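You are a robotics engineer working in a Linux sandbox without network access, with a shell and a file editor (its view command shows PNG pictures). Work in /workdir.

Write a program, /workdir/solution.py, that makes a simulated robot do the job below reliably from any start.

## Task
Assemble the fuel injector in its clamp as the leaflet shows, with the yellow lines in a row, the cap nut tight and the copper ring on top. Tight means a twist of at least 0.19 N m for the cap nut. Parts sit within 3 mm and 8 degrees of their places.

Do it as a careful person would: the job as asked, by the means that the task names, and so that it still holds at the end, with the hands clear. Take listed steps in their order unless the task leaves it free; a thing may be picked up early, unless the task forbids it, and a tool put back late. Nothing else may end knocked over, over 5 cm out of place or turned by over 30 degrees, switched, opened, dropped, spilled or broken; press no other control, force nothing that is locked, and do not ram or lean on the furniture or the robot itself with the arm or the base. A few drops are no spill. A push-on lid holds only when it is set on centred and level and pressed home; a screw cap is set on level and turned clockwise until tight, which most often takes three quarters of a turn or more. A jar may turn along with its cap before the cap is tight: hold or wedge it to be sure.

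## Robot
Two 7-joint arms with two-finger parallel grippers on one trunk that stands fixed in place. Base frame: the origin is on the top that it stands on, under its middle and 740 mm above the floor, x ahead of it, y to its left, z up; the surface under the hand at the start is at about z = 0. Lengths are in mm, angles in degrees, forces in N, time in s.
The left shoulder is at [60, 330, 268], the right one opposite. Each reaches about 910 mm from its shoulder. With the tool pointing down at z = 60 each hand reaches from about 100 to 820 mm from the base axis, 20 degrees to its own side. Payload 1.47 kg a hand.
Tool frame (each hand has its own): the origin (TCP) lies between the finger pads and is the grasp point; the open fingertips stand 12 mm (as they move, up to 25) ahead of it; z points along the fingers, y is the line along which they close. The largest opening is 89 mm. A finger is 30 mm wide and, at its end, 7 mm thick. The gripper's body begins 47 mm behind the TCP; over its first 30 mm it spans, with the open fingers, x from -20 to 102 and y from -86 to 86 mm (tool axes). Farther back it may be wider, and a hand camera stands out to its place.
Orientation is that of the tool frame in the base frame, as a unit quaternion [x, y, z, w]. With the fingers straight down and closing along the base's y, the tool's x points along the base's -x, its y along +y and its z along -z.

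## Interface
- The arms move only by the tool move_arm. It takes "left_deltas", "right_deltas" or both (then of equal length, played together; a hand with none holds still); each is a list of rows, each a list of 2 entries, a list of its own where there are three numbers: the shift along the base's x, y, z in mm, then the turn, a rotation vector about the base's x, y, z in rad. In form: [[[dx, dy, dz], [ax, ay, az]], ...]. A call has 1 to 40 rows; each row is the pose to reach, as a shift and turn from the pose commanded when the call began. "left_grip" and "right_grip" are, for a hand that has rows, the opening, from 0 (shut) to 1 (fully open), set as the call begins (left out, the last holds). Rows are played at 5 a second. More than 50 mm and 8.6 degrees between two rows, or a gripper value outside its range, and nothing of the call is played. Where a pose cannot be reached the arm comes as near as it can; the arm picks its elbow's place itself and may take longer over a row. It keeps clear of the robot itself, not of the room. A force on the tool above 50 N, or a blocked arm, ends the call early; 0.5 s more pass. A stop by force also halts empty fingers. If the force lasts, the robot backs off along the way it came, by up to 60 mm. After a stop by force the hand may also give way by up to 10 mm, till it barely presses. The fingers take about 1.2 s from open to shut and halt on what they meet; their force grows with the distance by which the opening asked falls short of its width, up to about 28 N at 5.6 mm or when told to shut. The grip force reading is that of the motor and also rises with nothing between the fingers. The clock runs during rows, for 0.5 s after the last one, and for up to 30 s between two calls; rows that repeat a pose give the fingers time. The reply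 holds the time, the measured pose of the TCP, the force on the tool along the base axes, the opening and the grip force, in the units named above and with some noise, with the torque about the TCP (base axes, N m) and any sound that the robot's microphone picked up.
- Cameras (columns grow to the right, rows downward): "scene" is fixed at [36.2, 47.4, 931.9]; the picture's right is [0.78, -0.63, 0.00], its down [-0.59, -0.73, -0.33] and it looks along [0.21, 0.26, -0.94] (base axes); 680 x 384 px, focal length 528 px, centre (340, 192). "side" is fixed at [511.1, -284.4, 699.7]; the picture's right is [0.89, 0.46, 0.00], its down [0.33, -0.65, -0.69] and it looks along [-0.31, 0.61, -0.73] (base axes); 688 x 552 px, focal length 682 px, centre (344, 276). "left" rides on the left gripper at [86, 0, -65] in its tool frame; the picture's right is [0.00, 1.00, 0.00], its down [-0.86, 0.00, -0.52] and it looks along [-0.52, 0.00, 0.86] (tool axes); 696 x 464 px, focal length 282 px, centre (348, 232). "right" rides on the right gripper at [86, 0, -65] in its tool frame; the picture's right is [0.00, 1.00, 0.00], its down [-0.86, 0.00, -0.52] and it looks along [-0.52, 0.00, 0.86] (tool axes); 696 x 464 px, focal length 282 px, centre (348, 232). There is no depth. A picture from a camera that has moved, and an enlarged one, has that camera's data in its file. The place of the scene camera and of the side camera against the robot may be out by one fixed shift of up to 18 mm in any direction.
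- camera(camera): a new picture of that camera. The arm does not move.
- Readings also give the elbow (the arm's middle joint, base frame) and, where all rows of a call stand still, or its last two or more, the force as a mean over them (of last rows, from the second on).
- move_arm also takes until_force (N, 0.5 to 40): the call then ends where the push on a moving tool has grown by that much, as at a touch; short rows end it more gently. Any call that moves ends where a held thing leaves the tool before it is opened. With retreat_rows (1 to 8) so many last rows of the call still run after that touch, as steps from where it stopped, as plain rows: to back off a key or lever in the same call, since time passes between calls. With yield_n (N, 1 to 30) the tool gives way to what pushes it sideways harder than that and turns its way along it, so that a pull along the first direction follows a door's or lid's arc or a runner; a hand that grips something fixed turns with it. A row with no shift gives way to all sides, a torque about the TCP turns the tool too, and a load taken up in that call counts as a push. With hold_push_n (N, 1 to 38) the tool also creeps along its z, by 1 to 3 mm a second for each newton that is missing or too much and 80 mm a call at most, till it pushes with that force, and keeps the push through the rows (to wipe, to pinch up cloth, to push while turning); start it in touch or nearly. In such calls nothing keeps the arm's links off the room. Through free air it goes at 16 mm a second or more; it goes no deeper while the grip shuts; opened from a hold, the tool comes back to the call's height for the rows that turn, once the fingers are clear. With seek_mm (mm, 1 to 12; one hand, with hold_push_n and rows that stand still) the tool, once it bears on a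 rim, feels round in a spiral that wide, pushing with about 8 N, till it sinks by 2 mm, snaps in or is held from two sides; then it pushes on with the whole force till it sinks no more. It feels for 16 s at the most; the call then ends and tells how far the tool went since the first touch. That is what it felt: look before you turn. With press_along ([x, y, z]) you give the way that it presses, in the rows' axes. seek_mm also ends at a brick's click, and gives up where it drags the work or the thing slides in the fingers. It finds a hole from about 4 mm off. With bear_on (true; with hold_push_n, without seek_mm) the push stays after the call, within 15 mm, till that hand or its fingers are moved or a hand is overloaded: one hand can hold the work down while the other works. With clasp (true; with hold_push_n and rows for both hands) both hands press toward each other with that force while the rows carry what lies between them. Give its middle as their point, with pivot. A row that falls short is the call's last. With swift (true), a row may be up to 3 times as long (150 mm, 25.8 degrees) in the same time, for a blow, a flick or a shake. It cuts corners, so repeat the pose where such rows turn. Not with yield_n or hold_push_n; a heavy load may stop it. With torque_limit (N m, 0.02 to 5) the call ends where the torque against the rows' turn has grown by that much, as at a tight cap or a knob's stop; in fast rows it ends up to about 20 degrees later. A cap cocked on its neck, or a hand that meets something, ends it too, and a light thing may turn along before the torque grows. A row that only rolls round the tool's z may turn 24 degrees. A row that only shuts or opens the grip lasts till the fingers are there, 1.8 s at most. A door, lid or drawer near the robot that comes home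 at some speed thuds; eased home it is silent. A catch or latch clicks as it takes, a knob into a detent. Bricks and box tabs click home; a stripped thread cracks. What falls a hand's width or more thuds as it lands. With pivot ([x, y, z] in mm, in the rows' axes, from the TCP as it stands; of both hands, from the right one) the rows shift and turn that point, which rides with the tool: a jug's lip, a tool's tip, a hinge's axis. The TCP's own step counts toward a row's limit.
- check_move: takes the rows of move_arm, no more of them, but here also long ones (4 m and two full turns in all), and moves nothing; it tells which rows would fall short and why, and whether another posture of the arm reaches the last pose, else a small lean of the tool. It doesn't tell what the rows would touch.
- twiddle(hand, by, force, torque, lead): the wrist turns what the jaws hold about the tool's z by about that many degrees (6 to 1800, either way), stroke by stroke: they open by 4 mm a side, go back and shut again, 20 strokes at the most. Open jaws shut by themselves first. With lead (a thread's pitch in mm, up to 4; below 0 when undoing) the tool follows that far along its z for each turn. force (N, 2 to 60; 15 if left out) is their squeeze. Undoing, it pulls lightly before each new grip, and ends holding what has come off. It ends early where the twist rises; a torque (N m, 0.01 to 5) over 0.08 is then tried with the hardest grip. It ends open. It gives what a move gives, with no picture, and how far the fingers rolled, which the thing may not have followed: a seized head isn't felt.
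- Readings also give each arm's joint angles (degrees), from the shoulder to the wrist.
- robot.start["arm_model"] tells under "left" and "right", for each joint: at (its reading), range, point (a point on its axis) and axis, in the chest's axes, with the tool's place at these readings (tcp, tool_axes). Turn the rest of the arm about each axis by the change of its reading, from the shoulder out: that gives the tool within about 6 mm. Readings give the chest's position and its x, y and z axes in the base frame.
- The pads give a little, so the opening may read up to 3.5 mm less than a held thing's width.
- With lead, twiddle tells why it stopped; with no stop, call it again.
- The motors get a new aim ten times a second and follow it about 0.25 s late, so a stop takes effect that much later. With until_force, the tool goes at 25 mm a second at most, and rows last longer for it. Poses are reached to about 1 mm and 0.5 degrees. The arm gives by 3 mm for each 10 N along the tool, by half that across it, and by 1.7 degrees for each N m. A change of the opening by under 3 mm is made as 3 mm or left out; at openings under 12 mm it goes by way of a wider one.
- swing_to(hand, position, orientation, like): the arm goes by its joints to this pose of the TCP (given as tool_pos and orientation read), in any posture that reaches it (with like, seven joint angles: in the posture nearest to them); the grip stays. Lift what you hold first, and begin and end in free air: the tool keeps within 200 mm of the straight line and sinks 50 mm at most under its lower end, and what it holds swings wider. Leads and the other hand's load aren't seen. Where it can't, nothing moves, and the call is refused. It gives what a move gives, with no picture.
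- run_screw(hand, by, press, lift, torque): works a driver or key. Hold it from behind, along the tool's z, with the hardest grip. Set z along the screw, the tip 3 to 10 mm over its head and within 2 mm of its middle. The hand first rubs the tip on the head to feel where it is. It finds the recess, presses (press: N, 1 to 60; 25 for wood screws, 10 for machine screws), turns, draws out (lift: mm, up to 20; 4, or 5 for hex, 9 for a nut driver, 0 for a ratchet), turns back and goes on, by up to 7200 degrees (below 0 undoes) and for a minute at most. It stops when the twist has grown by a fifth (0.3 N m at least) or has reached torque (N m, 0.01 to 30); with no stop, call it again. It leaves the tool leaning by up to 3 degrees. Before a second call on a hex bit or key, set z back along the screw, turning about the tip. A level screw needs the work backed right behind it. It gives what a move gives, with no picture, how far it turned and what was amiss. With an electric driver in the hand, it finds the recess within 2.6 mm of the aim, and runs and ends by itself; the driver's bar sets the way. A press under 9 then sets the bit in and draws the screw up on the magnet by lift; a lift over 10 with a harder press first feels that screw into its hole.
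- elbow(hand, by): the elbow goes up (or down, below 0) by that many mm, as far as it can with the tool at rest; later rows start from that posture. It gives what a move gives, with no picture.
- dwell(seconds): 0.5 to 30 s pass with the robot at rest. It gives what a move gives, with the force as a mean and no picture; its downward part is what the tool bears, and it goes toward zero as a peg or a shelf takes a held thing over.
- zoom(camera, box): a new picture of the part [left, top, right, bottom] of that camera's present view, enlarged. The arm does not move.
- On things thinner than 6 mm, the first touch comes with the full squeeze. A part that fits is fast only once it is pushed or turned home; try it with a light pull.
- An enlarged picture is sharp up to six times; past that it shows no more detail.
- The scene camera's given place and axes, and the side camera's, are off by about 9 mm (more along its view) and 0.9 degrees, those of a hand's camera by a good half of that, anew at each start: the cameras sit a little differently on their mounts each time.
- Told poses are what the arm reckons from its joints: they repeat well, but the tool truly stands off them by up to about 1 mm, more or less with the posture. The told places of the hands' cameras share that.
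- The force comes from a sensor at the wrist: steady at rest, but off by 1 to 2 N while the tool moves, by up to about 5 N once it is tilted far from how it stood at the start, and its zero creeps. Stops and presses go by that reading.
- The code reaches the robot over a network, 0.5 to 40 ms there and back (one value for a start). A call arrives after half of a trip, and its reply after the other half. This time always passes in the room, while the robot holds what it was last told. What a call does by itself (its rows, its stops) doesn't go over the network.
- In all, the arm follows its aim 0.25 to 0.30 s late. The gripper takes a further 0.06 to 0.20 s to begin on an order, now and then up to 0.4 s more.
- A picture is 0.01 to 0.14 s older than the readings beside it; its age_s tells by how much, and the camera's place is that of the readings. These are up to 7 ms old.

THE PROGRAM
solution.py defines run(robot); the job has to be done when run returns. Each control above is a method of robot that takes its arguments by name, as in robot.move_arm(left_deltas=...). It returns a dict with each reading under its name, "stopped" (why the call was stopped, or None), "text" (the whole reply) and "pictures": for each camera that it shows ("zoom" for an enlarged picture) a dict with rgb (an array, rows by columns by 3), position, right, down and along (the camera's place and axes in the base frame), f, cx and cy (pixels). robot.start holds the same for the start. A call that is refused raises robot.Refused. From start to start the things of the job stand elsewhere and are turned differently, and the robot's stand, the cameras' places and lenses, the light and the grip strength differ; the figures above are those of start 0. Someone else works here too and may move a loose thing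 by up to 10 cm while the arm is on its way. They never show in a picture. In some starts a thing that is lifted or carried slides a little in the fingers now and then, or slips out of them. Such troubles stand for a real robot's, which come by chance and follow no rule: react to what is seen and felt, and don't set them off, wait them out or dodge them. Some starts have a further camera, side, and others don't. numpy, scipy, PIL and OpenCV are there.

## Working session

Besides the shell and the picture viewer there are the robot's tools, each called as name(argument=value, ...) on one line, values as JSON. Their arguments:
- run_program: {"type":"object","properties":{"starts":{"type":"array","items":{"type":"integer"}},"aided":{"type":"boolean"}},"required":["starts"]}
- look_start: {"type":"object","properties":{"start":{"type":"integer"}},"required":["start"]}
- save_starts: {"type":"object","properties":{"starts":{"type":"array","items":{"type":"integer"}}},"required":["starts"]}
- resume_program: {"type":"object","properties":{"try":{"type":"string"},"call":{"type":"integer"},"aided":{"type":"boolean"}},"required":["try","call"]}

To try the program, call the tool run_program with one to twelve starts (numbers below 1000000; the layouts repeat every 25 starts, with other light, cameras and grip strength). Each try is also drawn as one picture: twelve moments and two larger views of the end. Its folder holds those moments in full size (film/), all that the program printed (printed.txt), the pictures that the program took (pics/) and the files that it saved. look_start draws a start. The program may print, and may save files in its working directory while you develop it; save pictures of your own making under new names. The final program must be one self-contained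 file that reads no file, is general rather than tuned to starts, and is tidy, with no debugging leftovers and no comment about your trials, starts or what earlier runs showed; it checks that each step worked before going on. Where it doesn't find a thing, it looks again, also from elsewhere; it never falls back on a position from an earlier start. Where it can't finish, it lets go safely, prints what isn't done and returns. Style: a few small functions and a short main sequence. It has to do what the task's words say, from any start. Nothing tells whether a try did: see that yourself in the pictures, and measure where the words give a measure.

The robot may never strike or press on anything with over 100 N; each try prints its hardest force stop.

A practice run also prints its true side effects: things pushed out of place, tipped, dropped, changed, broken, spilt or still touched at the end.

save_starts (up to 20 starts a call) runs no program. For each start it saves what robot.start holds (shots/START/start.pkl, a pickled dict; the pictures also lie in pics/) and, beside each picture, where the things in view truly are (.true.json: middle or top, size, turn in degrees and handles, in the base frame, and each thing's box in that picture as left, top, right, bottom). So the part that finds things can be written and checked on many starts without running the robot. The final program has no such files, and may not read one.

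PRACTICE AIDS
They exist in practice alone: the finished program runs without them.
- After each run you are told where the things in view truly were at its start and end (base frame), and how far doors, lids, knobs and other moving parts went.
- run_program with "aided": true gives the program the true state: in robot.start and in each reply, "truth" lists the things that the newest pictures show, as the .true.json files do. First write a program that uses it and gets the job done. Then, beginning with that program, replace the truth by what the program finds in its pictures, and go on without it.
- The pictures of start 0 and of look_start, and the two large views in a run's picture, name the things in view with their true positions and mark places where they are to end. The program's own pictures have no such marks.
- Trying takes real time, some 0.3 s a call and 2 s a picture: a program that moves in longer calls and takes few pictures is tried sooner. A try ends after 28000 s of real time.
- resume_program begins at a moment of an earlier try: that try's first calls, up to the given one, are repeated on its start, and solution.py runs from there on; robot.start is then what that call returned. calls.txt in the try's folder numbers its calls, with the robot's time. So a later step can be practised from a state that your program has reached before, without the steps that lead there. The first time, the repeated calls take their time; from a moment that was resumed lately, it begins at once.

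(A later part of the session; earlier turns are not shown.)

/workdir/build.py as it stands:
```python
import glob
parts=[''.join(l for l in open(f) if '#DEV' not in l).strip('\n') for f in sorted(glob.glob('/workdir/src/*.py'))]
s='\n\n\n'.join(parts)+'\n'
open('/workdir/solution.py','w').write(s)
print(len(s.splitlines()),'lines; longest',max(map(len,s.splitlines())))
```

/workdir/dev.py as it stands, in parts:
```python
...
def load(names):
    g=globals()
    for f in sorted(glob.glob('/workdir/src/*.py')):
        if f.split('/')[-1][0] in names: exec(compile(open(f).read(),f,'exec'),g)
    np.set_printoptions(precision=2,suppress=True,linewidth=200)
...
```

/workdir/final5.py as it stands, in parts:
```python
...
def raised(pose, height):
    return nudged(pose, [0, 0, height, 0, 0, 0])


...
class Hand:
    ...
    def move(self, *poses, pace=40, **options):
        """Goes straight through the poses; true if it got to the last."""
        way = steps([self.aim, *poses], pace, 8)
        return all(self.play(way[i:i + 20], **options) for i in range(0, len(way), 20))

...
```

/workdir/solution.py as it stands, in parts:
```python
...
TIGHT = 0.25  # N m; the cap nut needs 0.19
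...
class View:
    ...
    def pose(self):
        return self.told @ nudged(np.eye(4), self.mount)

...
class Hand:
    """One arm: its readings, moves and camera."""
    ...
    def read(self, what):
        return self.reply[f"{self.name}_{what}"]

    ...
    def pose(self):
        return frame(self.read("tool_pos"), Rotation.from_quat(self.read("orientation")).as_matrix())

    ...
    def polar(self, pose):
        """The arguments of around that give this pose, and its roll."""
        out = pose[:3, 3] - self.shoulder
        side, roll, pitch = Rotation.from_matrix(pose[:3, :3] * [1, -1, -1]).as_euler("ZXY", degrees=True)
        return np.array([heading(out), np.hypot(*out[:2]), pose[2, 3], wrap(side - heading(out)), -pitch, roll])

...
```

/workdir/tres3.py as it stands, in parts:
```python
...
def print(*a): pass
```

View /workdir/v/a.png

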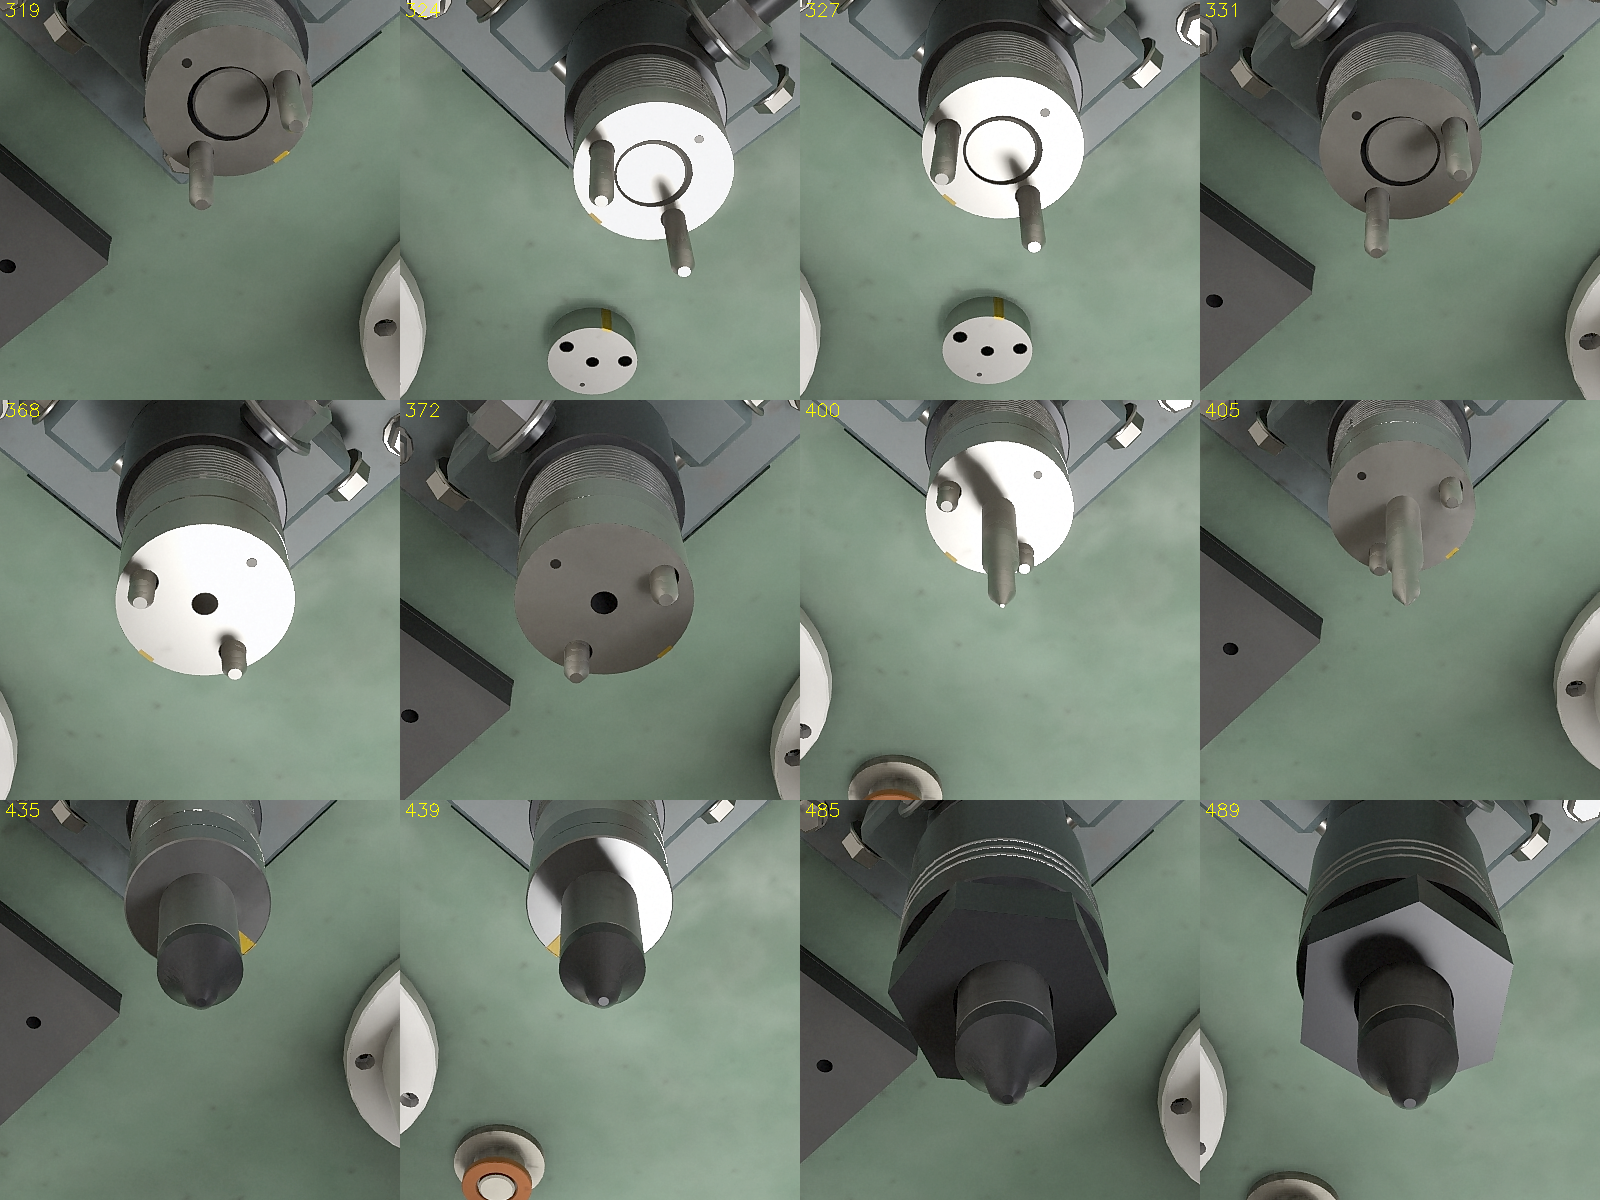

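```bash
cd /workdir && cat devhook.py mk && cat tprobe.py | head -40 && ls runs/070_start5007 && grep -h "twiddle" runs/0[3-6]*/log.txt | cut -c1-330 | tail -30
```

```text
import pickle, time
np.set_printoptions(precision=1,suppress=True,linewidth=200)
LOG=open('log.txt','w'); TRUTH={}; SC={}; NKEEP=[0]; T0=time.time()
import builtins
def say(*a): builtins.print(*[round(float(x),2) if isinstance(x,(float,np.floating)) else x for x in a],file=LOG,flush=True)
def keep(tag,views,**more):
    NKEEP[0]+=1
    pickle.dump(dict(views=[dict(jpg=cv2.imencode('.jpg',v.rgb.astype(np.uint8),[cv2.IMWRITE_JPEG_QUALITY,98,cv2.IMWRITE_JPEG_SAMPLING_FACTOR,cv2.IMWRITE_JPEG_SAMPLING_FACTOR_444])[1],position=v.told[:3,3],right=v.told[:3,0],down=v.told[:3,1],along=v.told[:3,2],f=v.lens[0,0],cx=v.lens[0,2],cy=v.lens[1,2]) for v in views],mount=views[0].mount.copy(),table=views[0].table.copy(),truth=dict(TRUTH),**more),open(f'k{NKEEP[0]:03d}_{tag.replace(" ","-")}.pkl','wb'))
def note_truth(reply):
    L=reply.get('truth') or []
    for n in {t['name'] for t in L}: TRUTH[n]=[t for t in L if t['name']==n]
def true(n): return 'T'+';'.join('%d %d %d t%d y%d'%(*t['centre'],t['tilt'],t['yaw']) for t in TRUTH.get(n,[])) if TRUTH else ''
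class Spy:
    def __init__(s,r): s.r=r; s.n=0; s.w=None; note_truth(r.start)
    def watch(s,hand,part,held): s.w=[hand,part,carry(held,part.shape.middle),held,0]
    def slid(s,r):
        if not s.w or not len(s.w[0].load) or not r.get('truth') or 'left_tool_pos' not in r: return
        P=frame(r['left_tool_pos'],Rotation.from_quat(r['left_orientation']).as_matrix())
        L=[(carry(np.linalg.inv(P),t['centre']),t['tilt']) for t in r['truth'] if t['name']==s.w[1].name]
        if not L: return
        c,t=min(L,key=lambda l:np.linalg.norm(l[0])); e=np.degrees(np.arccos(abs((P@s.w[3])[2,2]).clip(0,1))); dt=min(t,180-t)-e
        if np.abs(c-s.w[2]).max()>1.9 or abs(dt-s.w[4])>3: say('   SLID',s.n,s.w[1].name,c-s.w[2],'tilt',round(dt),'z',P[2,3]); s.w[2]=c; s.w[4]=dt
    def __getattr__(s,k):
        a=getattr(s.r,k)
        if k in('start','Refused'): return a
        def call(**kw):
            r=a(**kw); s.n+=1; note_truth(r); s.slid(r)
            for key in r:
                if 'sound' in key or 'heard' in key: say('   SOUND',s.n,r[key])
            for key in r:
                if key.startswith('hardest press') and r[key]!=SC.get('hp'): SC['hp']=r[key]; say('   STOP PRESS',s.n,r[key])
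            if r.get('stopped') and 'as much as was asked' not in r['stopped']: say('   STOP',s.n,k,r['stopped'][:130])
            return r
        return call
def restore(robot,d,xy,index):
    import glob,json
    from PIL import Image
    S=pickle.load(open('/workdir/shots/%d/start.pkl'%(int(d.split('start')[1])%25),'rb')); robot.start.setdefault('arm_model',S['arm_model']); robot.start.setdefault('chest position',S['chest position'])
    b=Bench(Hand(robot,'left')); h=b.hand
    def V(p):
        j=json.load(open(p)); j['rgb']=np.array(Image.open(p[:-4]+'png').convert('RGB')); return View(j,h.mount,h.table)
    b.first_views=[V(p) for p in sorted(glob.glob(f'/workdir/runs/{d}/pics/*_left.json'))[1:8]]; h.table[:]=table_colour(b.first_views)
    b.body,s=calibrate(BODY,frame([*xy,BODY_TOP]),[V(p) for p in sorted(glob.glob(f'/workdir/runs/{d}/pics/*_zoom.json'))[:5]]); say('restored',s)
    b.mounted=PARTS[:index]
    return b
#!/bin/bash
cd /workdir; for f in src/*.py devhook.py $1; do cat $f; echo; echo; done > solution.py; python -c "import solution"; rm -f log.txt
def run(robot):
    robot=Spy(robot); b=restore(robot,'046_start1024',(282,338),5); h=b.hand
    b.survey(0,DISC); say('RESULT',persist(b,DISC))
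calls.txt
film
film.png
pics
printed.txt
solution.py
 twiddle 1100.0 [309.2 164.  131.7] T309 163 114 t0 y90 T-71 172 30 t0 y110 T309 164 106 t0 y-99 1356
   STOP 1357 twiddle the twist at the wrist rose to the torque asked for
 twiddle 309.0 [308.6 163.5 131. ] T309 163 112 t0 y122 T-71 172 30 t0 y110 T309 164 106 t0 y-99 1357
 twiddle 1110.0 [316.2 219.  130.3] T315 219 114 t0 y-150 T315 219 142 t0 y-86 T315 219 106 t0 y-84 2303
   STOP 2304 twiddle the twist at the wrist rose to the torque asked for
 twiddle 299.0 [316.  219.2 129. ] T315 219 112 t0 y-106 T315 219 142 t0 y-86 T315 219 106 t0 y-84 2304
 twiddle 1110.0 [303.7 328.4 130.8] T303 328 114 t0 y-172 T303 329 142 t0 y-97 T302 328 106 t0 y-95 1530
   STOP 1531 twiddle the twist at the wrist rose to the torque asked for
 twiddle 310.0 [302.9 327.9 129.7] T303 328 112 t0 y-131 T303 329 142 t0 y-97 T302 328 106 t0 y-95 1531
 twiddle 1030.0 [209.5 393.7 127.1] T208 394 114 t0 y112 T208 394 142 t0 y-87 T209 394 106 t0 y-86 1573
   STOP 1574 twiddle the twist at the wrist rose to the torque asked for
 twiddle 365.0 [208.6 394.  125.3] T208 394 112 t0 y76 T208 394 142 t0 y-97 T209 394 106 t0 y-92 1574
 twiddle 1110.0 [288.5 315.1 130.6] T289 315 114 t0 y-100 T437 131 13 t105 y73 T338 204 6 t0 y158 4055
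   STOP 4056 twiddle the twist at the wrist rose to the torque asked for
 twiddle 309.0 [288.3 314.6 129.3] T289 315 112 t0 y-63 T437 131 13 t105 y73 T338 204 6 t0 y158 4056
 twiddle 1110.0 [289.3 342.7 130.6] T289 343 114 t0 y54 T519 -804 -726 t106 y126 T134 159 6 t0 y75 3346
   STOP 3347 twiddle the twist at the wrist rose to the torque asked for
 twiddle 307.0 [288.9 342.4 128.7] T289 343 112 t0 y101 T519 -804 -726 t106 y126 T134 159 6 t0 y75 3347
 twiddle 1120.0 [269.2 328.3 129.8] T269 328 114 t0 y131 T269 328 142 t0 y-85 T269 328 106 t0 y-87 1522
   STOP 1523 twiddle the twist at the wrist rose to the torque asked for
 twiddle 301.0 [269.2 328.4 127.5] T269 328 112 t0 y176 T269 328 142 t0 y-85 T269 328 106 t0 y-87 1523
 twiddle 1110.0 [274.7 242.1 131.6] T275 241 114 t0 y-132 T275 241 142 t0 y-87 T275 241 106 t0 y-86 1376
   STOP 1377 twiddle the twist at the wrist rose to the torque asked for
 twiddle 310.0 [275.3 241.  130.9] T275 241 112 t0 y-92 T275 241 142 t0 y-87 T275 241 106 t0 y-86 1377
 twiddle 1110.0 [289.8 315.3 130.5] T289 315 114 t0 y106 T289 315 142 t0 y-95 T288 315 106 t0 y-94 1712
   STOP 1713 twiddle the twist at the wrist rose to the torque asked for
 twiddle 309.0 [288.5 315.  129. ] T289 315 112 t0 y136 T289 315 142 t0 y-95 T288 315 106 t0 y-94 1713
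 twiddle 1110.0 [291.3 288.6 129.9] T292 289 114 t0 y-11 T292 288 142 t0 y-84 T292 289 106 t180 y96 1413
   STOP 1414 twiddle the twist at the wrist rose to the torque asked for
 twiddle 309.0 [291.4 288.7 128.8] T292 289 112 t0 y30 T292 288 142 t0 y-84 T292 289 106 t180 y96 1414
```

```bash
cd /workdir && python - <<'E'
import glob,re
for f in sorted(glob.glob('runs/0[3-6]*/log.txt')):
    L=[l for l in open(f) if l.startswith(' twiddle')]
    if not L: continue
    out=[]
    for l in L:
        m=re.match(r' twiddle (\S+) \[([^\]]*)\] (.*)',l); ys=re.findall(r'T(-?\d+) (-?\d+) (-?\d+) t(\d+) y(-?\d+)',l)
        if len(ys)<3: continue
        out.append(f"{m[1]} z{m[2].split()[2]} nut{ys[0][2]} noz z{ys[1][2]} y{ys[1][4]} disc y{ys[2][4]}")
    ex=[l.split()[1] for l in open(f) if l.startswith('  excess')]
    print(f.split('/')[1],' | '.join(out),ex[-4:])
E
for d in runs/069* runs/070* runs/067*; do echo $d $(grep -B1 twiddle $d/calls.txt | awk '{print $2}' | tr '\n' ' ' | awk '{for(i=2;i<=NF;i++) printf "%.0f ", $i-$(i-1)}'); done
```

```text
031_start42 1110.0 z129.9 nut114 noz z142 y-93 disc y-93 | 306.0 z128.3 nut112 noz z142 y-93 disc y-93 []
032_start33 1110.0 z131.4 nut114 noz z142 y-98 disc y-99 | 310.0 z129.9 nut112 noz z142 y-98 disc y-99 ['2.4', '0.2', '0.1']
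034_start26 1120.0 z131.5 nut114 noz z142 y-85 disc y-84 | 305.0 z129.4 nut112 noz z142 y-85 disc y-84 ['2.1', '0.0', '0.1']
036_start26 1120.0 z129.7 nut114 noz z142 y-85 disc y-83 | 298.0 z128.3 nut112 noz z142 y-85 disc y-83 ['2.2', '0.2', '0.3']
036_start30 460.0 z145.9 nut116 noz z142 y-85 disc y-85 | 420.0 z145.7 nut115 noz z142 y-85 disc y-85 | 420.0 z144.6 nut113 noz z142 y-85 disc y-85 | 122.0 z144. nut112 noz z142 y-85 disc y-85 ['1.46', '-0.34', '-0.31']
037_start53 1030.0 z130.8 nut114 noz z142 y-85 disc y-86 | 386.0 z128.2 nut112 noz z142 y-85 disc y-86 ['1.75', '-0.05', '-0.35']
037_start57 1110.0 z128.8 nut114 noz z142 y-76 disc y-75 | 310.0 z127.5 nut112 noz z142 y-76 disc y-76 ['-0.11', '-0.41']
037_start58 1110.0 z130.2 nut114 noz z142 y-99 disc y-98 | 308.0 z129. nut112 noz z142 y-99 disc y-98 ['0.0', '-0.2']
037_start59 1110.0 z130.5 nut114 noz z142 y-84 disc y-86 | 310.0 z129.2 nut112 noz z142 y-84 disc y-86 ['2.1', '0.0', '0.1']
037_start60 1110.0 z128.9 nut114 noz z142 y-83 disc y-83 | 309.0 z126.8 nut112 noz z142 y-83 disc y-83 ['-0.21', '-0.41']
037_start61 1100.0 z130.2 nut114 noz z142 y-103 disc y-102 | 308.0 z128.4 nut112 noz z142 y-103 disc y-102 ['-0.2', '2.1', '0.2']
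037_start72 1110.0 z130.5 nut114 noz z142 y-85 disc y-83 | 309.0 z129.2 nut112 noz z142 y-85 disc y-83 ['0.2', '2.2', '-0.1']
037_start73 1120.0 z130.2 nut114 noz z142 y-83 disc y-82 | 305.0 z128.2 nut112 noz z142 y-83 disc y-82 ['-0.3', '0.0']
039_start67 1100.0 z130.6 nut114 noz z13 y-104 disc y-94 | 308.0 z129.5 nut112 noz z13 y-104 disc y-94 ['9.8', '0.0']
039_start70 1110.0 z130.2 nut114 noz z14 y27 disc y-93 | 309.0 z129.3 nut112 noz z14 y27 disc y-93 ['-0.0']
040_start75 1110.0 z129.8 nut114 noz z142 y-95 disc y-95 | 315.0 z128.3 nut112 noz z142 y-95 disc y-95 ['0.0', '-0.1']
040_start79 1100.0 z129.5 nut114 noz z142 y-95 disc y-96 | 309.0 z128.6 nut112 noz z142 y-95 disc y-96 ['1.2', '-0.1', '-0.2']
040_start81 1100.0 z131.3 nut114 noz z142 y-98 disc y-99 | 309.0 z130.1 nut112 noz z142 y-98 disc y-99 ['0.0', '1.2', '0.1']
040_start87 1110.0 z130.3 nut114 noz z142 y-85 disc y-86 | 301.0 z129.4 nut112 noz z142 y-85 disc y-86 ['0.0', '0.0']
040_start88 1100.0 z131.4 nut114 noz z142 y-101 disc y-103 | 310.0 z129.9 nut112 noz z142 y-101 disc y-103 ['-0.2', '-0.3']
040_start90 1100.0 z130.6 nut114 noz z142 y-96 disc y-97 | 310.0 z129.6 nut112 noz z142 y-96 disc y-97 ['2.4', '0.3', '0.5']
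041_start102 1100.0 z131.4 nut114 noz z142 y-90 disc y-91 | 309.0 z129.8 nut112 noz z142 y-90 disc y-91 ['0.2', '-0.3']
041_start114 1100.0 z130.1 nut114 noz z142 y-101 disc y-99 | 310.0 z129.2 nut112 noz z142 y-101 disc y-99 ['0.2', '1.9', '0.0']
041_start91 1100.0 z130.7 nut114 noz z142 y-100 disc y81 | 310.0 z130. nut112 noz z142 y-100 disc y81 ['2.0', '-0.1', '-0.1']
041_start93 1110.0 z130.4 nut114 noz z142 y-94 disc y-93 | 310.0 z128.8 nut112 noz z142 y-94 disc y-93 ['-0.5', '-0.7']
041_start94 1120.0 z130.9 nut114 noz z142 y-97 disc y-95 | 298.0 z130.2 nut112 noz z142 y-97 disc y-95 ['0.0', '-0.2']
041_start95 1110.0 z131.2 nut114 noz z142 y-90 disc y-91 | 309.0 z130.2 nut112 noz z142 y-90 disc y-91 ['-0.1', '-0.3']
041_start96 1110.0 z130.3 nut114 noz z142 y-93 disc y-92 | 309.0 z128.4 nut112 noz z142 y-93 disc y-92 ['2.1', '0.0', '-0.2']
041_start99 1120.0 z129.6 nut114 noz z142 y-82 disc y-82 | 309.0 z126.9 nut112 noz z142 y-82 disc y-82 ['0.1', '0.1']
042_start104 1100.0 z130.8 nut114 noz z142 y-96 disc y-96 | 308.0 z129.6 nut112 noz z142 y-96 disc y-96 ['-0.7']
042_start106 1100.0 z131.7 nut114 noz z30 y110 disc y-99 | 309.0 z131. nut112 noz z30 y110 disc y-99 ['-0.0', '-0.1']
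042_start112 1110.0 z130.3 nut114 noz z142 y-86 disc y-84 | 299.0 z129. nut112 noz z142 y-86 disc y-84 []
042_start118 1110.0 z130.8 nut114 noz z142 y-97 disc y-95 | 310.0 z129.7 nut112 noz z142 y-97 disc y-95 ['2.1', '0.1']
060_start128 1030.0 z127.1 nut114 noz z142 y-87 disc y-86 | 365.0 z125.3 nut112 noz z142 y-97 disc y-92 ['-0.45', '-0.45', '-0.45', '-0.45']
060_start144 1110.0 z130.6 nut114 noz z13 y73 disc y158 | 309.0 z129.3 nut112 noz z13 y73 disc y158 []
060_start146 1110.0 z130.6 nut114 noz z-726 y126 disc y75 | 307.0 z128.7 nut112 noz z-726 y126 disc y75 []
062_start151 1120.0 z129.8 nut114 noz z142 y-85 disc y-87 | 301.0 z127.5 nut112 noz z142 y-85 disc y-87 ['0.3', '0.1']
062_start159 1110.0 z131.6 nut114 noz z142 y-87 disc y-86 | 310.0 z130.9 nut112 noz z142 y-87 disc y-86 ['0.1', '0.1', '-0.0']
062_start169 1110.0 z130.5 nut114 noz z142 y-95 disc y-94 | 309.0 z129. nut112 noz z142 y-95 disc y-94 ['0.1', '0.2', '0.1', '0.0']
062_start172 1110.0 z129.9 nut114 noz z142 y-84 disc y96 | 309.0 z128.8 nut112 noz z142 y-84 disc y96 ['0.0', '3.4', '4.8', '-0.3']
runs/069_start5001 69 38
runs/069_start5003 68 48
runs/069_start5008 68 38
runs/069_start5011 69 38
runs/069_start5016 69 38
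runs/069_start5022 68 38
runs/070_start5002 68 38
runs/070_start5007 70 50
runs/070_start5009 69 40
runs/070_start5014 67 38
runs/070_start5019 69 38
runs/070_start5023 68 38
runs/067_start4000 70 38
runs/067_start4005 63 68 3 2 2 70 63 68 22
runs/067_start4013 69 38
runs/067_start4019
runs/067_start4021 68 39
runs/067_start4024 71 38
```

```bash
cd /workdir && grep -n -E "pin|excess|lean|press|pinch|touch|peck|twiddle|STOP|set |^body|TROUBLE" runs/060_start128/log.txt | cut -c1-170 | tail -70; python - <<'E'
import pickle,numpy as np
for s in range(25):
    B=pickle.load(open(f'/workdir/v/site{s}.pkl','rb'))['body']; p=B[:2,3]; print(s,p.round(),round(np.hypot(*(p-[60,330]))),end=' | ')
E
```

```text
81:TROUBLE dowel pin test drop [ 57.1 299.4 140.2   2.6   0.   -0.2] 10.0 T236 575 18 t90 y-85 586
82: set 0.45 [-0.2 -0.2 -2.8] [0.1 0. ] T236 575 18 t90 y-85;205 382 105 t1 y-155 596
83:locate dowel pin [225.3 606.1  19.2] 1.0 [np.float64(0.36)] T236 575 18 t90 y-85
84:locate dowel pin [236.2 575.7  18.5] 0.0 [np.float64(0.73), np.float64(0.69), np.float64(0.56)] T236 575 18 t90 y-85
88:  peck [-0.1 -0.   7.1] T204 405 118 t1 y-43;205 382 105 t0 y-155
89:  peck [-0.1  0.4  6.8] T204 406 118 t1 y-43;205 382 105 t1 y-155
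90:  peck [-0.1 -0.8  7.1] T204 405 118 t1 y-43;205 382 105 t1 y-155
91:  peck [0.3 1.  7.6] T204 406 119 t1 y-43;205 382 105 t2 y-155
92:  peck [-1.4 -0.1  9.3] T203 405 120 t1 y-43;205 382 105 t1 y-155
93:  peck [ 0.9 -1.   7.6] T205 404 119 t1 y-43;205 382 105 t2 y-155
94:  peck [0.4 1.4 7.7] T204 407 119 t1 y-43;205 382 105 t2 y-155
95:  peck [-1.2 -1.3  9. ] T202 404 120 t1 y-43;205 382 105 t2 y-155
96:  peck [1.7 0.9 9.3] T206 406 121 t1 y-43;205 382 105 t2 y-155
97:  peck [-2.   0.6  9.1] T202 406 120 t1 y-43;205 382 105 t1 y-155
98:TROUBLE dowel pin it would not go in [ 52.4 312.4  60.9 -42.7  -0.   -0.1] 12.8 T236 576 18 t90 y-80;205 382 105 t1 y-155 692
99: set 0.32 [ 0.1  0.2 -2. ] [0.1 0.1] T205 382 105 t1 y-155 703
100:locate dowel pin [225.3 606.7  19.2] 1.0 [np.float64(0.38)] T236 576 18 t90 y-80
101:locate dowel pin [236.3 576.3  18.5] 0.0 [np.float64(0.84), np.float64(0.84), np.float64(0.69)] T236 576 18 t90 y-80
103:   STOP 750 move_arm stopped in row 1 (left hand): the force on the tool passed its limit at 58 N (the readings are from after the stop); the commanded
104:TROUBLE dowel pin it is not held properly [ 53.1 310.5  46.6 -43.5   9.1   0. ] 0.0 T237 572 18 t90 y-80 750
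105: set 0.29 [ 0.1  0.  -1.8] [0.1 0.1] T205 382 105 t1 y-155 760
106:locate dowel pin [225.4 606.9  19.2] 1.0 [np.float64(0.37)] T237 569 18 t90 y100
107:locate dowel pin [168.8 142.1  14.6] 0.94 [np.float64(0.5), np.float64(0.43), np.float64(0.4)] T237 569 18 t90 y100
108:locate dowel pin [237.1 568.9  18.5] 0.0 [np.float64(0.87), np.float64(0.86), np.float64(0.72)] T237 569 18 t90 y100
112:  peck [-0.2  0.5  0.1] T203 406 112 t180 y-103;205 382 105 t1 y-155
113:   SLID 840 dowel pin [-2.1 -0.5  0. ] tilt -1 z 116.7
114:  press 7 [-0.3 -0.5 -1. ] [ 2.9  1.8 18.1] T203 405 105 t180 y-103;205 382 105 t1 y-155
115:  touch [-0.1 -0.2 -1.2] [0.8, -0.8, 1.0] -3.0
116:  excess -0.45
117: set 1.93 [ 0.5 -0.4 -0. ] [0.2 0.1] T204 405 105 t179 y-103;205 382 105 t1 y-155 860
118:RESULT dowel pin True
119:  lean [0.9 0.7 0.3] 0.75 T204 405 105 t179 y-103;205 382 105 t1 y-155
120:  pinch T204 405 105 t179 y-103;205 382 105 t2 y-155
121:  pinch T204 405 105 t179 y-103;205 382 105 t2 y-155
122:  touch [ 0.2 -0.3 -1.2] [0.5, -0.5, 0.7] -3.0
123:  excess -0.45
124:  lean [ 0.8 -0.4  0.4] 0.57 T204 405 105 t179 y-103;205 382 105 t2 y-155
130:TROUBLE stop disc test drop [ 57.9 147.7 153.5 -25.1  -9.   -0.1] 38.8 T137 440 6 t0 y-150 917
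131: set 0.3 [-0.1 -0.   0.6] [0.2 0.1] T137 440 6 t0 y-150 927
132:  lean [ 0.5  1.1 -0.2] 0.74 T204 405 105 t179 y-103;205 382 105 t2 y-155
133:  pinch T204 405 105 t179 y-103;205 382 105 t1 y-155
134:  pinch T204 405 105 t179 y-103;205 382 105 t1 y-154
135:  touch [ 0.2  0.5 -1.2] [0.8, -0.2, 0.8] -3.0
136:  excess -0.45
137:  lean [ 0.6 -0.6  0. ] 0.6 T204 405 105 t179 y-103;205 382 105 t2 y-155
143:  peck [ 0.4  0.3 -0.2] T208 394 106 t1 y-86
144: set 1.93 [-0.  -0.1 -0.1] [0.2 0.1] T208 394 106 t0 y-86 1032
151:TROUBLE nozzle needle test drop [ 35.6 183.1 181.5  24.5  -0.1  -0.1] 12.8 T209 437 36 t0 y-113 1055
152: set 0.15 [ 0.4 -0.7 -2.2] [0. 0.] T209 437 36 t0 y-113 1065
158:  peck [-0.1 -0.1 -0.1] T209 394 127 t0 y175
159: set 1.65 [0.5 0.1 0.2] [0. 0.] T209 394 127 t0 y175 1131
171:TROUBLE nozzle test drop [ 38.8 124.9 250.8  97.  -27.   -0.1] 22.8 T68 489 14 t106 y151 1175
172: set 0.08 [0.2 0.3 1.4] [0. 0.] T68 489 14 t106 y151 1186
182:TROUBLE nozzle the arm did not get there [-70.1 321.8 148.6 134.8  52.7  28.1] 17.6 T167 46 131 t33 y140 1252
185: set 0.1 [1.  0.3 2.2] [0. 0.] T227 -104 14 t106 y-30 1264
198:TROUBLE nozzle the camera could not be brought there [-94.9 303.9 199.8  63.5  -0.1   0.1] 88.8 T227 -104 14 t106 y-30 1305
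199: set 0.12 [0.  0.4 0.2] [0. 0.] T227 -104 14 t106 y-30 1315
212:  peck [ 0.1 -0.3 -0.2] T208 394 142 t0 y-87
213: set 1.86 [ 0.  -0.1 -0.6] [0. 0.] T208 394 142 t0 y-87 1440
219:TROUBLE cap nut test drop [ -4.2 195.8 138.1 -58.7   9.   -0.2] 48.0 T257 312 131 t90 y-153 1467
220: set 0.49 [-0.1  0.1 -1.3] [0.2 0.1] T257 312 131 t90 y-153 1477
229:  peck [-0.3 -0.1 -0.5] T208 394 118 t0 y60
230: twiddle 1030.0 [209.5 393.7 127.1] T208 394 114 t0 y112 T208 394 142 t0 y-87 T209 394 106 t0 y-86 1573
232:   STOP 1574 twiddle the twist at the wrist rose to the torque asked for
233: twiddle 365.0 [208.6 394.  125.3] T208 394 112 t0 y76 T208 394 142 t0 y-97 T209 394 106 t0 y-92 1574
235: set 1.54 [0.2 0.2 0.4] [0.2 0.2] T208 394 112 t0 y76 1583
242:TROUBLE copper ring test drop [-22.2 142.8 135.9 -37.7  -0.    0. ] 37.6 T193 276 2 t0 y-77 1608
243: set 0.42 [-0.4 -0.2 -0.9] [0.2 0.2] T193 276 2 t0 y-77 1620
248:  peck [ 0.1 -0.2 -0.2] T208 394 147 t0 y-28
249: set 1.49 [0.3 0.1 0.7] [ 0.7 -0.3] T208 394 144 t0 y-29 1684
0 [292. 209.] 262 | 1 [269. 328.] 209 | 2 [327. 188.] 302 | 3 [209. 394.] 162 | 4 [312. 189.] 289 | 5 [173. 403.] 135 | 6 [309. 164.] 299 | 7 [242. 369.] 186 | 8 [304. 284.] 249 | 9 [275. 241.] 233 | 10 [242. 359.] 184 | 11 [364. 274.] 309 | 12 [315. 219.] 278 | 13 [350. 253.] 300 | 14 [341. 258.] 290 | 15 [372. 260.] 319 | 16 [393. 233.] 347 | 17 [351. 256.] 300 | 18 [303. 328.] 243 | 19 [289. 314.] 230 | 20 [302. 335.] 243 | 21 [288. 342.] 229 | 22 [291. 288.] 235 | 23 [269. 306.] 211 | 24 [283. 338.] 223 | 
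```

```bash
cd /workdir && grep "text" runs/060_start128/log.txt | cut -c1-1500 | tail -2; grep "text" runs/062_start159/log.txt | cut -c1-1500 | tail -1; cat > ttw.py <<'E'
def show(robot,h,tag):
    robot.camera(camera='left'); robot.camera(camera='scene')
    say(tag,h.reply.get('fingers rolled'),h.reply['t'],h.pose[:3,3],h.polar(h.pose)[3:],h.read('contact_force'),h.read('torque'),np.round(h.read('joint angles')))
    for n in ('cap nut','nozzle','stop disc','dowel pin'): say('     ',n,[(t['centre'],t['tilt'],t['yaw']) for t in TRUTH.get(n,[])])
def run(robot):
    robot=Spy(robot); S=pickle.load(open('/workdir/shots/7/start.pkl','rb')); robot.start.setdefault('arm_model',S['arm_model']); robot.start.setdefault('chest position',S['chest position'])
    h=Hand(robot,'left'); show(robot,h,'start')
    for i in range(3):
        h.reply=robot.twiddle(hand='left',by=1800,force=25,torque=TIGHT,lead=1.5); show(robot,h,'tw')
        if h.reply['stopped']: break
E
./mk ttw.py
```

```text
   text t: 2672.2 | left_tool_pos: [209.5, 393.7, 127.1] | left_orientation: [-0.591, 0.806, -0.002, 0.005] | left_contact_force: [0.1, -1.2, 0.5] | left_mean force: [-0.27, -1.54, 0.27] | left_torque: [0.19, 0.06, 0.04] | left_gripper_width: 66.8 | left_grasp_force: 0.0 | left_joint angles: [2.7, -80.0, -31.1, 179.2, -31.1, 80.1, -105.1] | left_elbow: [-218.9, 370.0, 363.1] | right_tool_pos: [310.0, -401.6, 350.1] | right_orientation: [0.99, -0.139, -0.001, 0.002] | right_contact_force: [-0.6, 0.0, -0.1] | right_mean force: [-0.6, 0.01, -0.1] | right_torque: [0.07, -0.04, -0.02] | right_gripper_width: 88.8 | right_grasp_force: 0.0 | right_joint angles: [-15.2, -42.3, -0.4, 132.4, -0.4, 90.0, 0.5] | right_elbow: [-93.1, -289.0, 520.0] | chest position: [0.1, 0.2, 267.9] | chest axes: [[1.0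, 0.0, 0.0], [0.0, 1.0, 0.0], [0.0, 0.0, 1.0]] | head pan, tilt: [37.7, 59.8] | stops so far: 1, the hardest at 58 N | fingers rolled: 1030.0 | strokes: 7
   text t: 2751.6 | left_tool_pos: [208.6, 394.0, 125.3] | left_orientation: [0.975, -0.221, 0.005, 0.002] | left_contact_force: [0.0, -1.2, 0.4] | left_mean force: [0.03, -1.11, 0.6] | left_torque: [0.2, 0.05, 0.04] | left_gripper_width: 66.0 | left_grasp_force: 0.0 | left_joint angles: [-34.6, -74.2, 13.7, 180.7, 14.4, 73.3, -60.4] | left_elbow: [-153.9, 167.9, 397.1] | right_tool_pos: [310.0, -401.6, 350.1] | right_orientation: [0.99, -0.139, -0.001, 0.002] | right_contact_force: [-0.5, 0.2, -0.4] | right_mean force: [-0.44, 0.16, -0.41] | right_torque: [0.05, -0.02, -0.01] | right_gripper_width: 88.8 | right_grasp_force: 0.1 | right_joint angles: [-15.2, -42.3, -0.4, 132.4, -0.4, 90.0, 0.5] | right_elbow: [-93.1, -289.0, 520.0] | chest position: [0.1, 0.2, 267.9] | chest axes: [[1.0, 0.0, 0.0], [0.0, 1.0, 0.0], [0.0, 0.0, 1.0]] | head pan, tilt: [37.7, 59.8] | stops so far: 1, the hardest at 58 N | fingers rolled: 365.0 | strokes: 9 | stopped: the twist at the wrist rose to the torque asked for
   text t: 2325.8 | left_tool_pos: [275.3, 241.0, 130.9] | left_orientation: [-0.279, 0.96, 0.004, -0.001] | left_contact_force: [-0.7, -0.2, 0.4] | left_mean force: [-0.64, 0.0, 0.24] | left_torque: [0.03, -0.13, 0.02] | left_gripper_width: 65.9 | left_grasp_force: 0.0 | left_joint angles: [47.6, -47.7, -27.4, 168.7, -23.9, 58.5, -106.1] | left_elbow: [-47.1, 483.1, 500.1] | right_tool_pos: [309.7, -401.1, 350.0] | right_orientation: [0.99, -0.14, 0.0, -0.002] | right_contact_force: [1.1, 0.2, 1.7] | right_mean force: [1.17, 0.39, 1.43] | right_torque: [-0.01, 0.18, -0.01] | right_gripper_width: 88.9 | right_grasp_force: 0.1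 | right_joint angles: [-15.0, -42.4, -0.8, 132.5, -0.2, 89.9, 0.5] | right_elbow: [-94.0, -290.1, 519.9] | chest position: [-0.1, -0.0, 268.0] | chest axes: [[1.0, 0.0, 0.0], [0.0, 1.0, 0.0], [0.0, 0.0, 1.0]] | fingers rolled: 310.0 | strokes: 4 | stopped: the twist at the wrist rose to the torque asked for
```

resume_program(try="070_start5007", call=434, aided=true)

```text
start 5007: the program ran to its end; ended at 656 s after 8 calls; force stops 0; side effects: none; picture: runs/071_start5007/film.png
truly, at the start (base frame, mm): spacer sleeve middle [268.0, 526.0, 8.0], turned -75.0 degrees; spring middle [127.0, 520.0, 16.0], turned -101.0 degrees; thrust piece middle [255.0, 651.0, 10.0], turned -27.0 degrees; dowel pin middle [185.0, 484.0, 19.0], turned -76.0 degrees; stop disc middle [164.0, 254.0, 6.0], turned 133.0 degrees; nozzle needle middle [161.0, 581.0, 31.0], turned -76.0 degrees; nozzle middle [321.0, 471.0, 30.0], turned 84.0 degrees; copper ring middle [94.0, 223.0, 18.0], turned -42.0 degrees; cap nut middle [430.0, 200.0, 22.0], turned -20.0 degrees; valve bonnet middle [359.0, -24.0, 23.0], turned -76.0 degrees; corroded disc middle [475.0, -37.0, 37.0], turned -76.0 degrees; new disc middle [381.0, -158.0, 37.0], turned -76.0 degrees; parts holder middle [200.0, 539.0, 14.0], turned -76.0 degrees; ring peg middle [94.0, 223.0, 11.0], turned -42.0 degrees
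truly, at the end (base frame, mm): spacer sleeve middle [241.0, 369.0, 51.0], turned -81.0 degrees; spring middle [241.0, 368.0, 73.0], turned -141.0 degrees; thrust piece middle [241.0, 369.0, 90.0], turned -76.0 degrees; stop disc middle [242.0, 369.0, 106.0], turned -82.0 degrees; nozzle needle middle [242.0, 369.0, 127.0], turned -142.0 degrees; nozzle middle [242.0, 369.0, 142.0], turned -86.0 degrees; copper ring middle [94.0, 223.0, 18.0], turned -42.0 degrees; cap nut middle [242.0, 369.0, 112.0], turned -74.0 degrees; parts holder middle [200.0, 539.0, 14.0], turned -76.0 degrees; ring peg middle [94.0, 223.0, 11.0], turned -42.0 degrees; injector leaflet middle [461.0, 537.0, 133.0], turned -73.0 degrees; scrap tray middle [481.0, -524.0, 15.0], turned -76.0 degrees; new disc middle [381.0, -158.0, 37.0], turned -76.0 degrees; valve bonnet middle [359.0, -24.0, 23.0], turned -76.0 degrees
```

```bash
cd /workdir && cat runs/071_start5007/log.txt | cut -c1-250; grep -h "strokes" runs/062*/log.txt runs/060*/log.txt | sed 's/.*left_joint angles/j/; s/| left_elbow.*fingers rolled/ rolled/' | cut -c1-150
```

```text
start None 536.1 [242.  369.4 135.2] [ 0.1 -0.  -0.3] [-0.2, -0.4, -0.3] [0.06, -0.02, 0.01] [-12. -62.  -1. 176.  -1.  66.   0.]
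      cap nut [([242.0, 369.0, 118.0], 0, -80.0)]
      nozzle [([242.0, 369.0, 142.0], 0, -75.0)]
      stop disc [([242.0, 369.0, 106.0], 0, -76.0)]
      dowel pin [([241.0, 357.0, 105.0], 0, -107.0)]
tw 1110.0 604.8 [242.  369.5 127.2] [148.5   0.4  -0.1] [-0.5, -0.4, -0.3] [0.07, -0.07, 0.0] [  28.  -76.  -44.  174.  -43.   81. -175.]
      cap nut [([242.0, 369.0, 114.0], 0, -117.0)]
      nozzle [([242.0, 369.0, 142.0], 0, -75.0)]
      stop disc [([242.0, 369.0, 106.0], 0, -76.0)]
      dowel pin [([241.0, 357.0, 105.0], 0, -107.0)]
   STOP 6 twiddle the twist at the wrist rose to the torque asked for
tw 264.0 656.2 [242.6 369.7 125.9] [17.1  0.7  0. ] [-0.4, -0.6, -0.4] [0.11, -0.07, 0.01] [  8. -65. -24. 177. -24.  68.  36.]
      cap nut [([242.0, 369.0, 112.0], 0, -74.0)]
      nozzle [([242.0, 369.0, 142.0], 0, -86.0)]
      stop disc [([242.0, 369.0, 106.0], 0, -82.0)]
      dowel pin [([241.0, 357.0, 105.0], 0, -107.0)]
j: [54.5, -81.0, -53.8, 169.1, -53.3, 87.1, -175.5]  rolled: 1120.0 | strokes: 7
j: [26.4, -57.9, -29.6, 173.1, -28.4, 63.6, -88.5]  rolled: 301.0 | strokes: 4 | stopped: the twist at the wrist rose to the torque asked for
j: [70.0, -61.0, -48.6, 166.0, -44.0, 71.6, -175.1]  rolled: 1110.0 | strokes: 7
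j: [47.6, -47.7, -27.4, 168.7, -23.9, 58.5, -106.1]  rolled: 310.0 | strokes: 4 | stopped: the twist at the wrist rose to the torque asked for
j: [49.5, -62.0, -48.1, 167.2, -44.1, 70.8, -175.1]  rolled: 1110.0 | strokes: 7
j: [30.4, -49.9, -30.0, 169.4, -25.9, 59.3, -110.9]  rolled: 309.0 | strokes: 4 | stopped: the twist at the wrist rose to the torque asked for
j: [55.9, -59.9, -47.9, 166.7, -43.6, 69.0, -175.5]  rolled: 1110.0 | strokes: 7
j: [34.3, -47.3, -26.4, 169.2, -23.9, 56.9, -99.8]  rolled: 309.0 | strokes: 4 | stopped: the twist at the wrist rose to the torque asked for
j: [2.7, -80.0, -31.1, 179.2, -31.1, 80.1, -105.1]  rolled: 1030.0 | strokes: 7
j: [-34.6, -74.2, 13.7, 180.7, 14.4, 73.3, -60.4]  rolled: 365.0 | strokes: 9 | stopped: the twist at the wrist rose to the torque asked for
j: [48.2, -61.7, -46.9, 167.8, -43.3, 70.1, -175.4]  rolled: 1110.0 | strokes: 7
j: [27.5, -49.5, -26.5, 170.1, -23.8, 58.1, -100.8]  rolled: 309.0 | strokes: 4 | stopped: the twist at the wrist rose to the torque asked for
j: [41.9, -61.1, -47.2, 167.2, -43.1, 70.3, -175.2]  rolled: 1110.0 | strokes: 7
j: [19.9, -48.4, -25.7, 169.7, -22.7, 57.9, -93.1]  rolled: 307.0 | strokes: 4 | stopped: the twist at the wrist rose to the torque asked for
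```

```bash
cd /workdir && python - <<'E'
s=open('ttw.py').read()
s=s.replace("""    for i in range(3):
""","""    for i in range(3):
        h.aim=h.pose; h.move(raised(h.aim,139.4-h.aim[2,3]))
""")
open('ttw.py','w').write(s)
E
./mk ttw.py
```

```text
(no output)
```

resume_program(try="070_start5007", call=434, aided=true)

```text
start 5007: the program ran to its end; ended at 646 s after 10 calls; force stops 0; side effects: none; picture: runs/072_start5007/film.png
truly, at the start (base frame, mm): spacer sleeve middle [268.0, 526.0, 8.0], turned -75.0 degrees; spring middle [127.0, 520.0, 16.0], turned -101.0 degrees; thrust piece middle [255.0, 651.0, 10.0], turned -27.0 degrees; dowel pin middle [185.0, 484.0, 19.0], turned -76.0 degrees; stop disc middle [164.0, 254.0, 6.0], turned 133.0 degrees; nozzle needle middle [161.0, 581.0, 31.0], turned -76.0 degrees; nozzle middle [321.0, 471.0, 30.0], turned 84.0 degrees; copper ring middle [94.0, 223.0, 18.0], turned -42.0 degrees; cap nut middle [430.0, 200.0, 22.0], turned -20.0 degrees; valve bonnet middle [359.0, -24.0, 23.0], turned -76.0 degrees; corroded disc middle [475.0, -37.0, 37.0], turned -76.0 degrees; new disc middle [381.0, -158.0, 37.0], turned -76.0 degrees; parts holder middle [200.0, 539.0, 14.0], turned -76.0 degrees; ring peg middle [94.0, 223.0, 11.0], turned -42.0 degrees
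truly, at the end (base frame, mm): nozzle middle [242.0, 369.0, 142.0], turned -75.0 degrees; copper ring middle [94.0, 223.0, 18.0], turned -42.0 degrees; cap nut middle [242.0, 369.0, 112.0], turned -68.0 degrees; parts holder middle [200.0, 539.0, 14.0], turned -76.0 degrees; ring peg middle [94.0, 223.0, 11.0], turned -42.0 degrees; injector leaflet middle [461.0, 537.0, 133.0], turned -73.0 degrees; scrap tray middle [481.0, -524.0, 15.0], turned -76.0 degrees; new disc middle [381.0, -158.0, 37.0], turned -76.0 degrees; valve bonnet middle [359.0, -24.0, 23.0], turned -76.0 degrees
```

```bash
cd /workdir && cat runs/072_start5007/log.txt | cut -c1-250; cat runs/067_start4005/printed.txt; grep -n -B3 -A1 twiddle runs/067_start4005/calls.txt | cut -c1-60; cat runs/067_start4000/printed.txt
```

```text
start None 536.1 [242.  369.4 135.2] [ 0.1 -0.  -0.3] [-0.2, -0.4, -0.3] [0.06, -0.02, 0.01] [-12. -62.  -1. 176.  -1.  66.   0.]
      cap nut [([242.0, 369.0, 118.0], 0, -80.0)]
      nozzle [([242.0, 369.0, 142.0], 0, -75.0)]
      stop disc []
      dowel pin []
tw 1120.0 607.1 [242.6 370.1 133. ] [138.5  -0.    0. ] [-0.4, -0.3, -0.1] [0.06, -0.05, 0.01] [  40.  -88.  -51.  171.  -51.   94. -175.]
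      cap nut [([242.0, 369.0, 114.0], 0, -124.0)]
      nozzle [([242.0, 369.0, 142.0], 0, -75.0)]
      stop disc []
      dowel pin []
   STOP 8 twiddle the twist at the wrist rose to the torque asked for
tw 298.0 646.2 [242.2 369.8 136.4] [-112.3   -0.1    0.1] [-0.5, -0.6, -0.6] [0.11, -0.07, 0.01] [ 14. -68. -29. 175. -28.  72. -89.]
      cap nut [([242.0, 369.0, 112.0], 0, -68.0)]
      nozzle [([242.0, 369.0, 142.0], 0, -75.0)]
      stop disc []
      dowel pin []
The cap nut: it did not get tight.
The injector is assembled and its cap nut is tight.
458-458 536.2 s move_arm
459-459 537.0 s move_arm
460-460 537.7 s move_arm
461:461 600.6 s twiddle
462:462 669.0 s twiddle
463:463 671.7 s twiddle
464:464 673.7 s twiddle
465:465 675.8 s twiddle
466-466 676.9 s move_arm
--
504-504 742.6 s move_arm
505-505 743.3 s move_arm
506-506 745.9 s move_arm
507:507 808.6 s twiddle
508:508 876.7 s twiddle
509:509 899.0 s twiddle
510-510 900.7 s move_arm
The cap nut: it slipped out of the fingers.
The cap nut: it slipped out of the fingers.
The cap nut: the fingers met something on the way down.
The cap nut: the fingers met something on the way down.
The cap nut: the fingers met something on the way down.
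The cap nut: the fingers met something on the way down.
The cap nut: the fingers met something on the way down.
The cap nut: the fingers met something on the way down.
The injector is assembled and its cap nut is tight.
```

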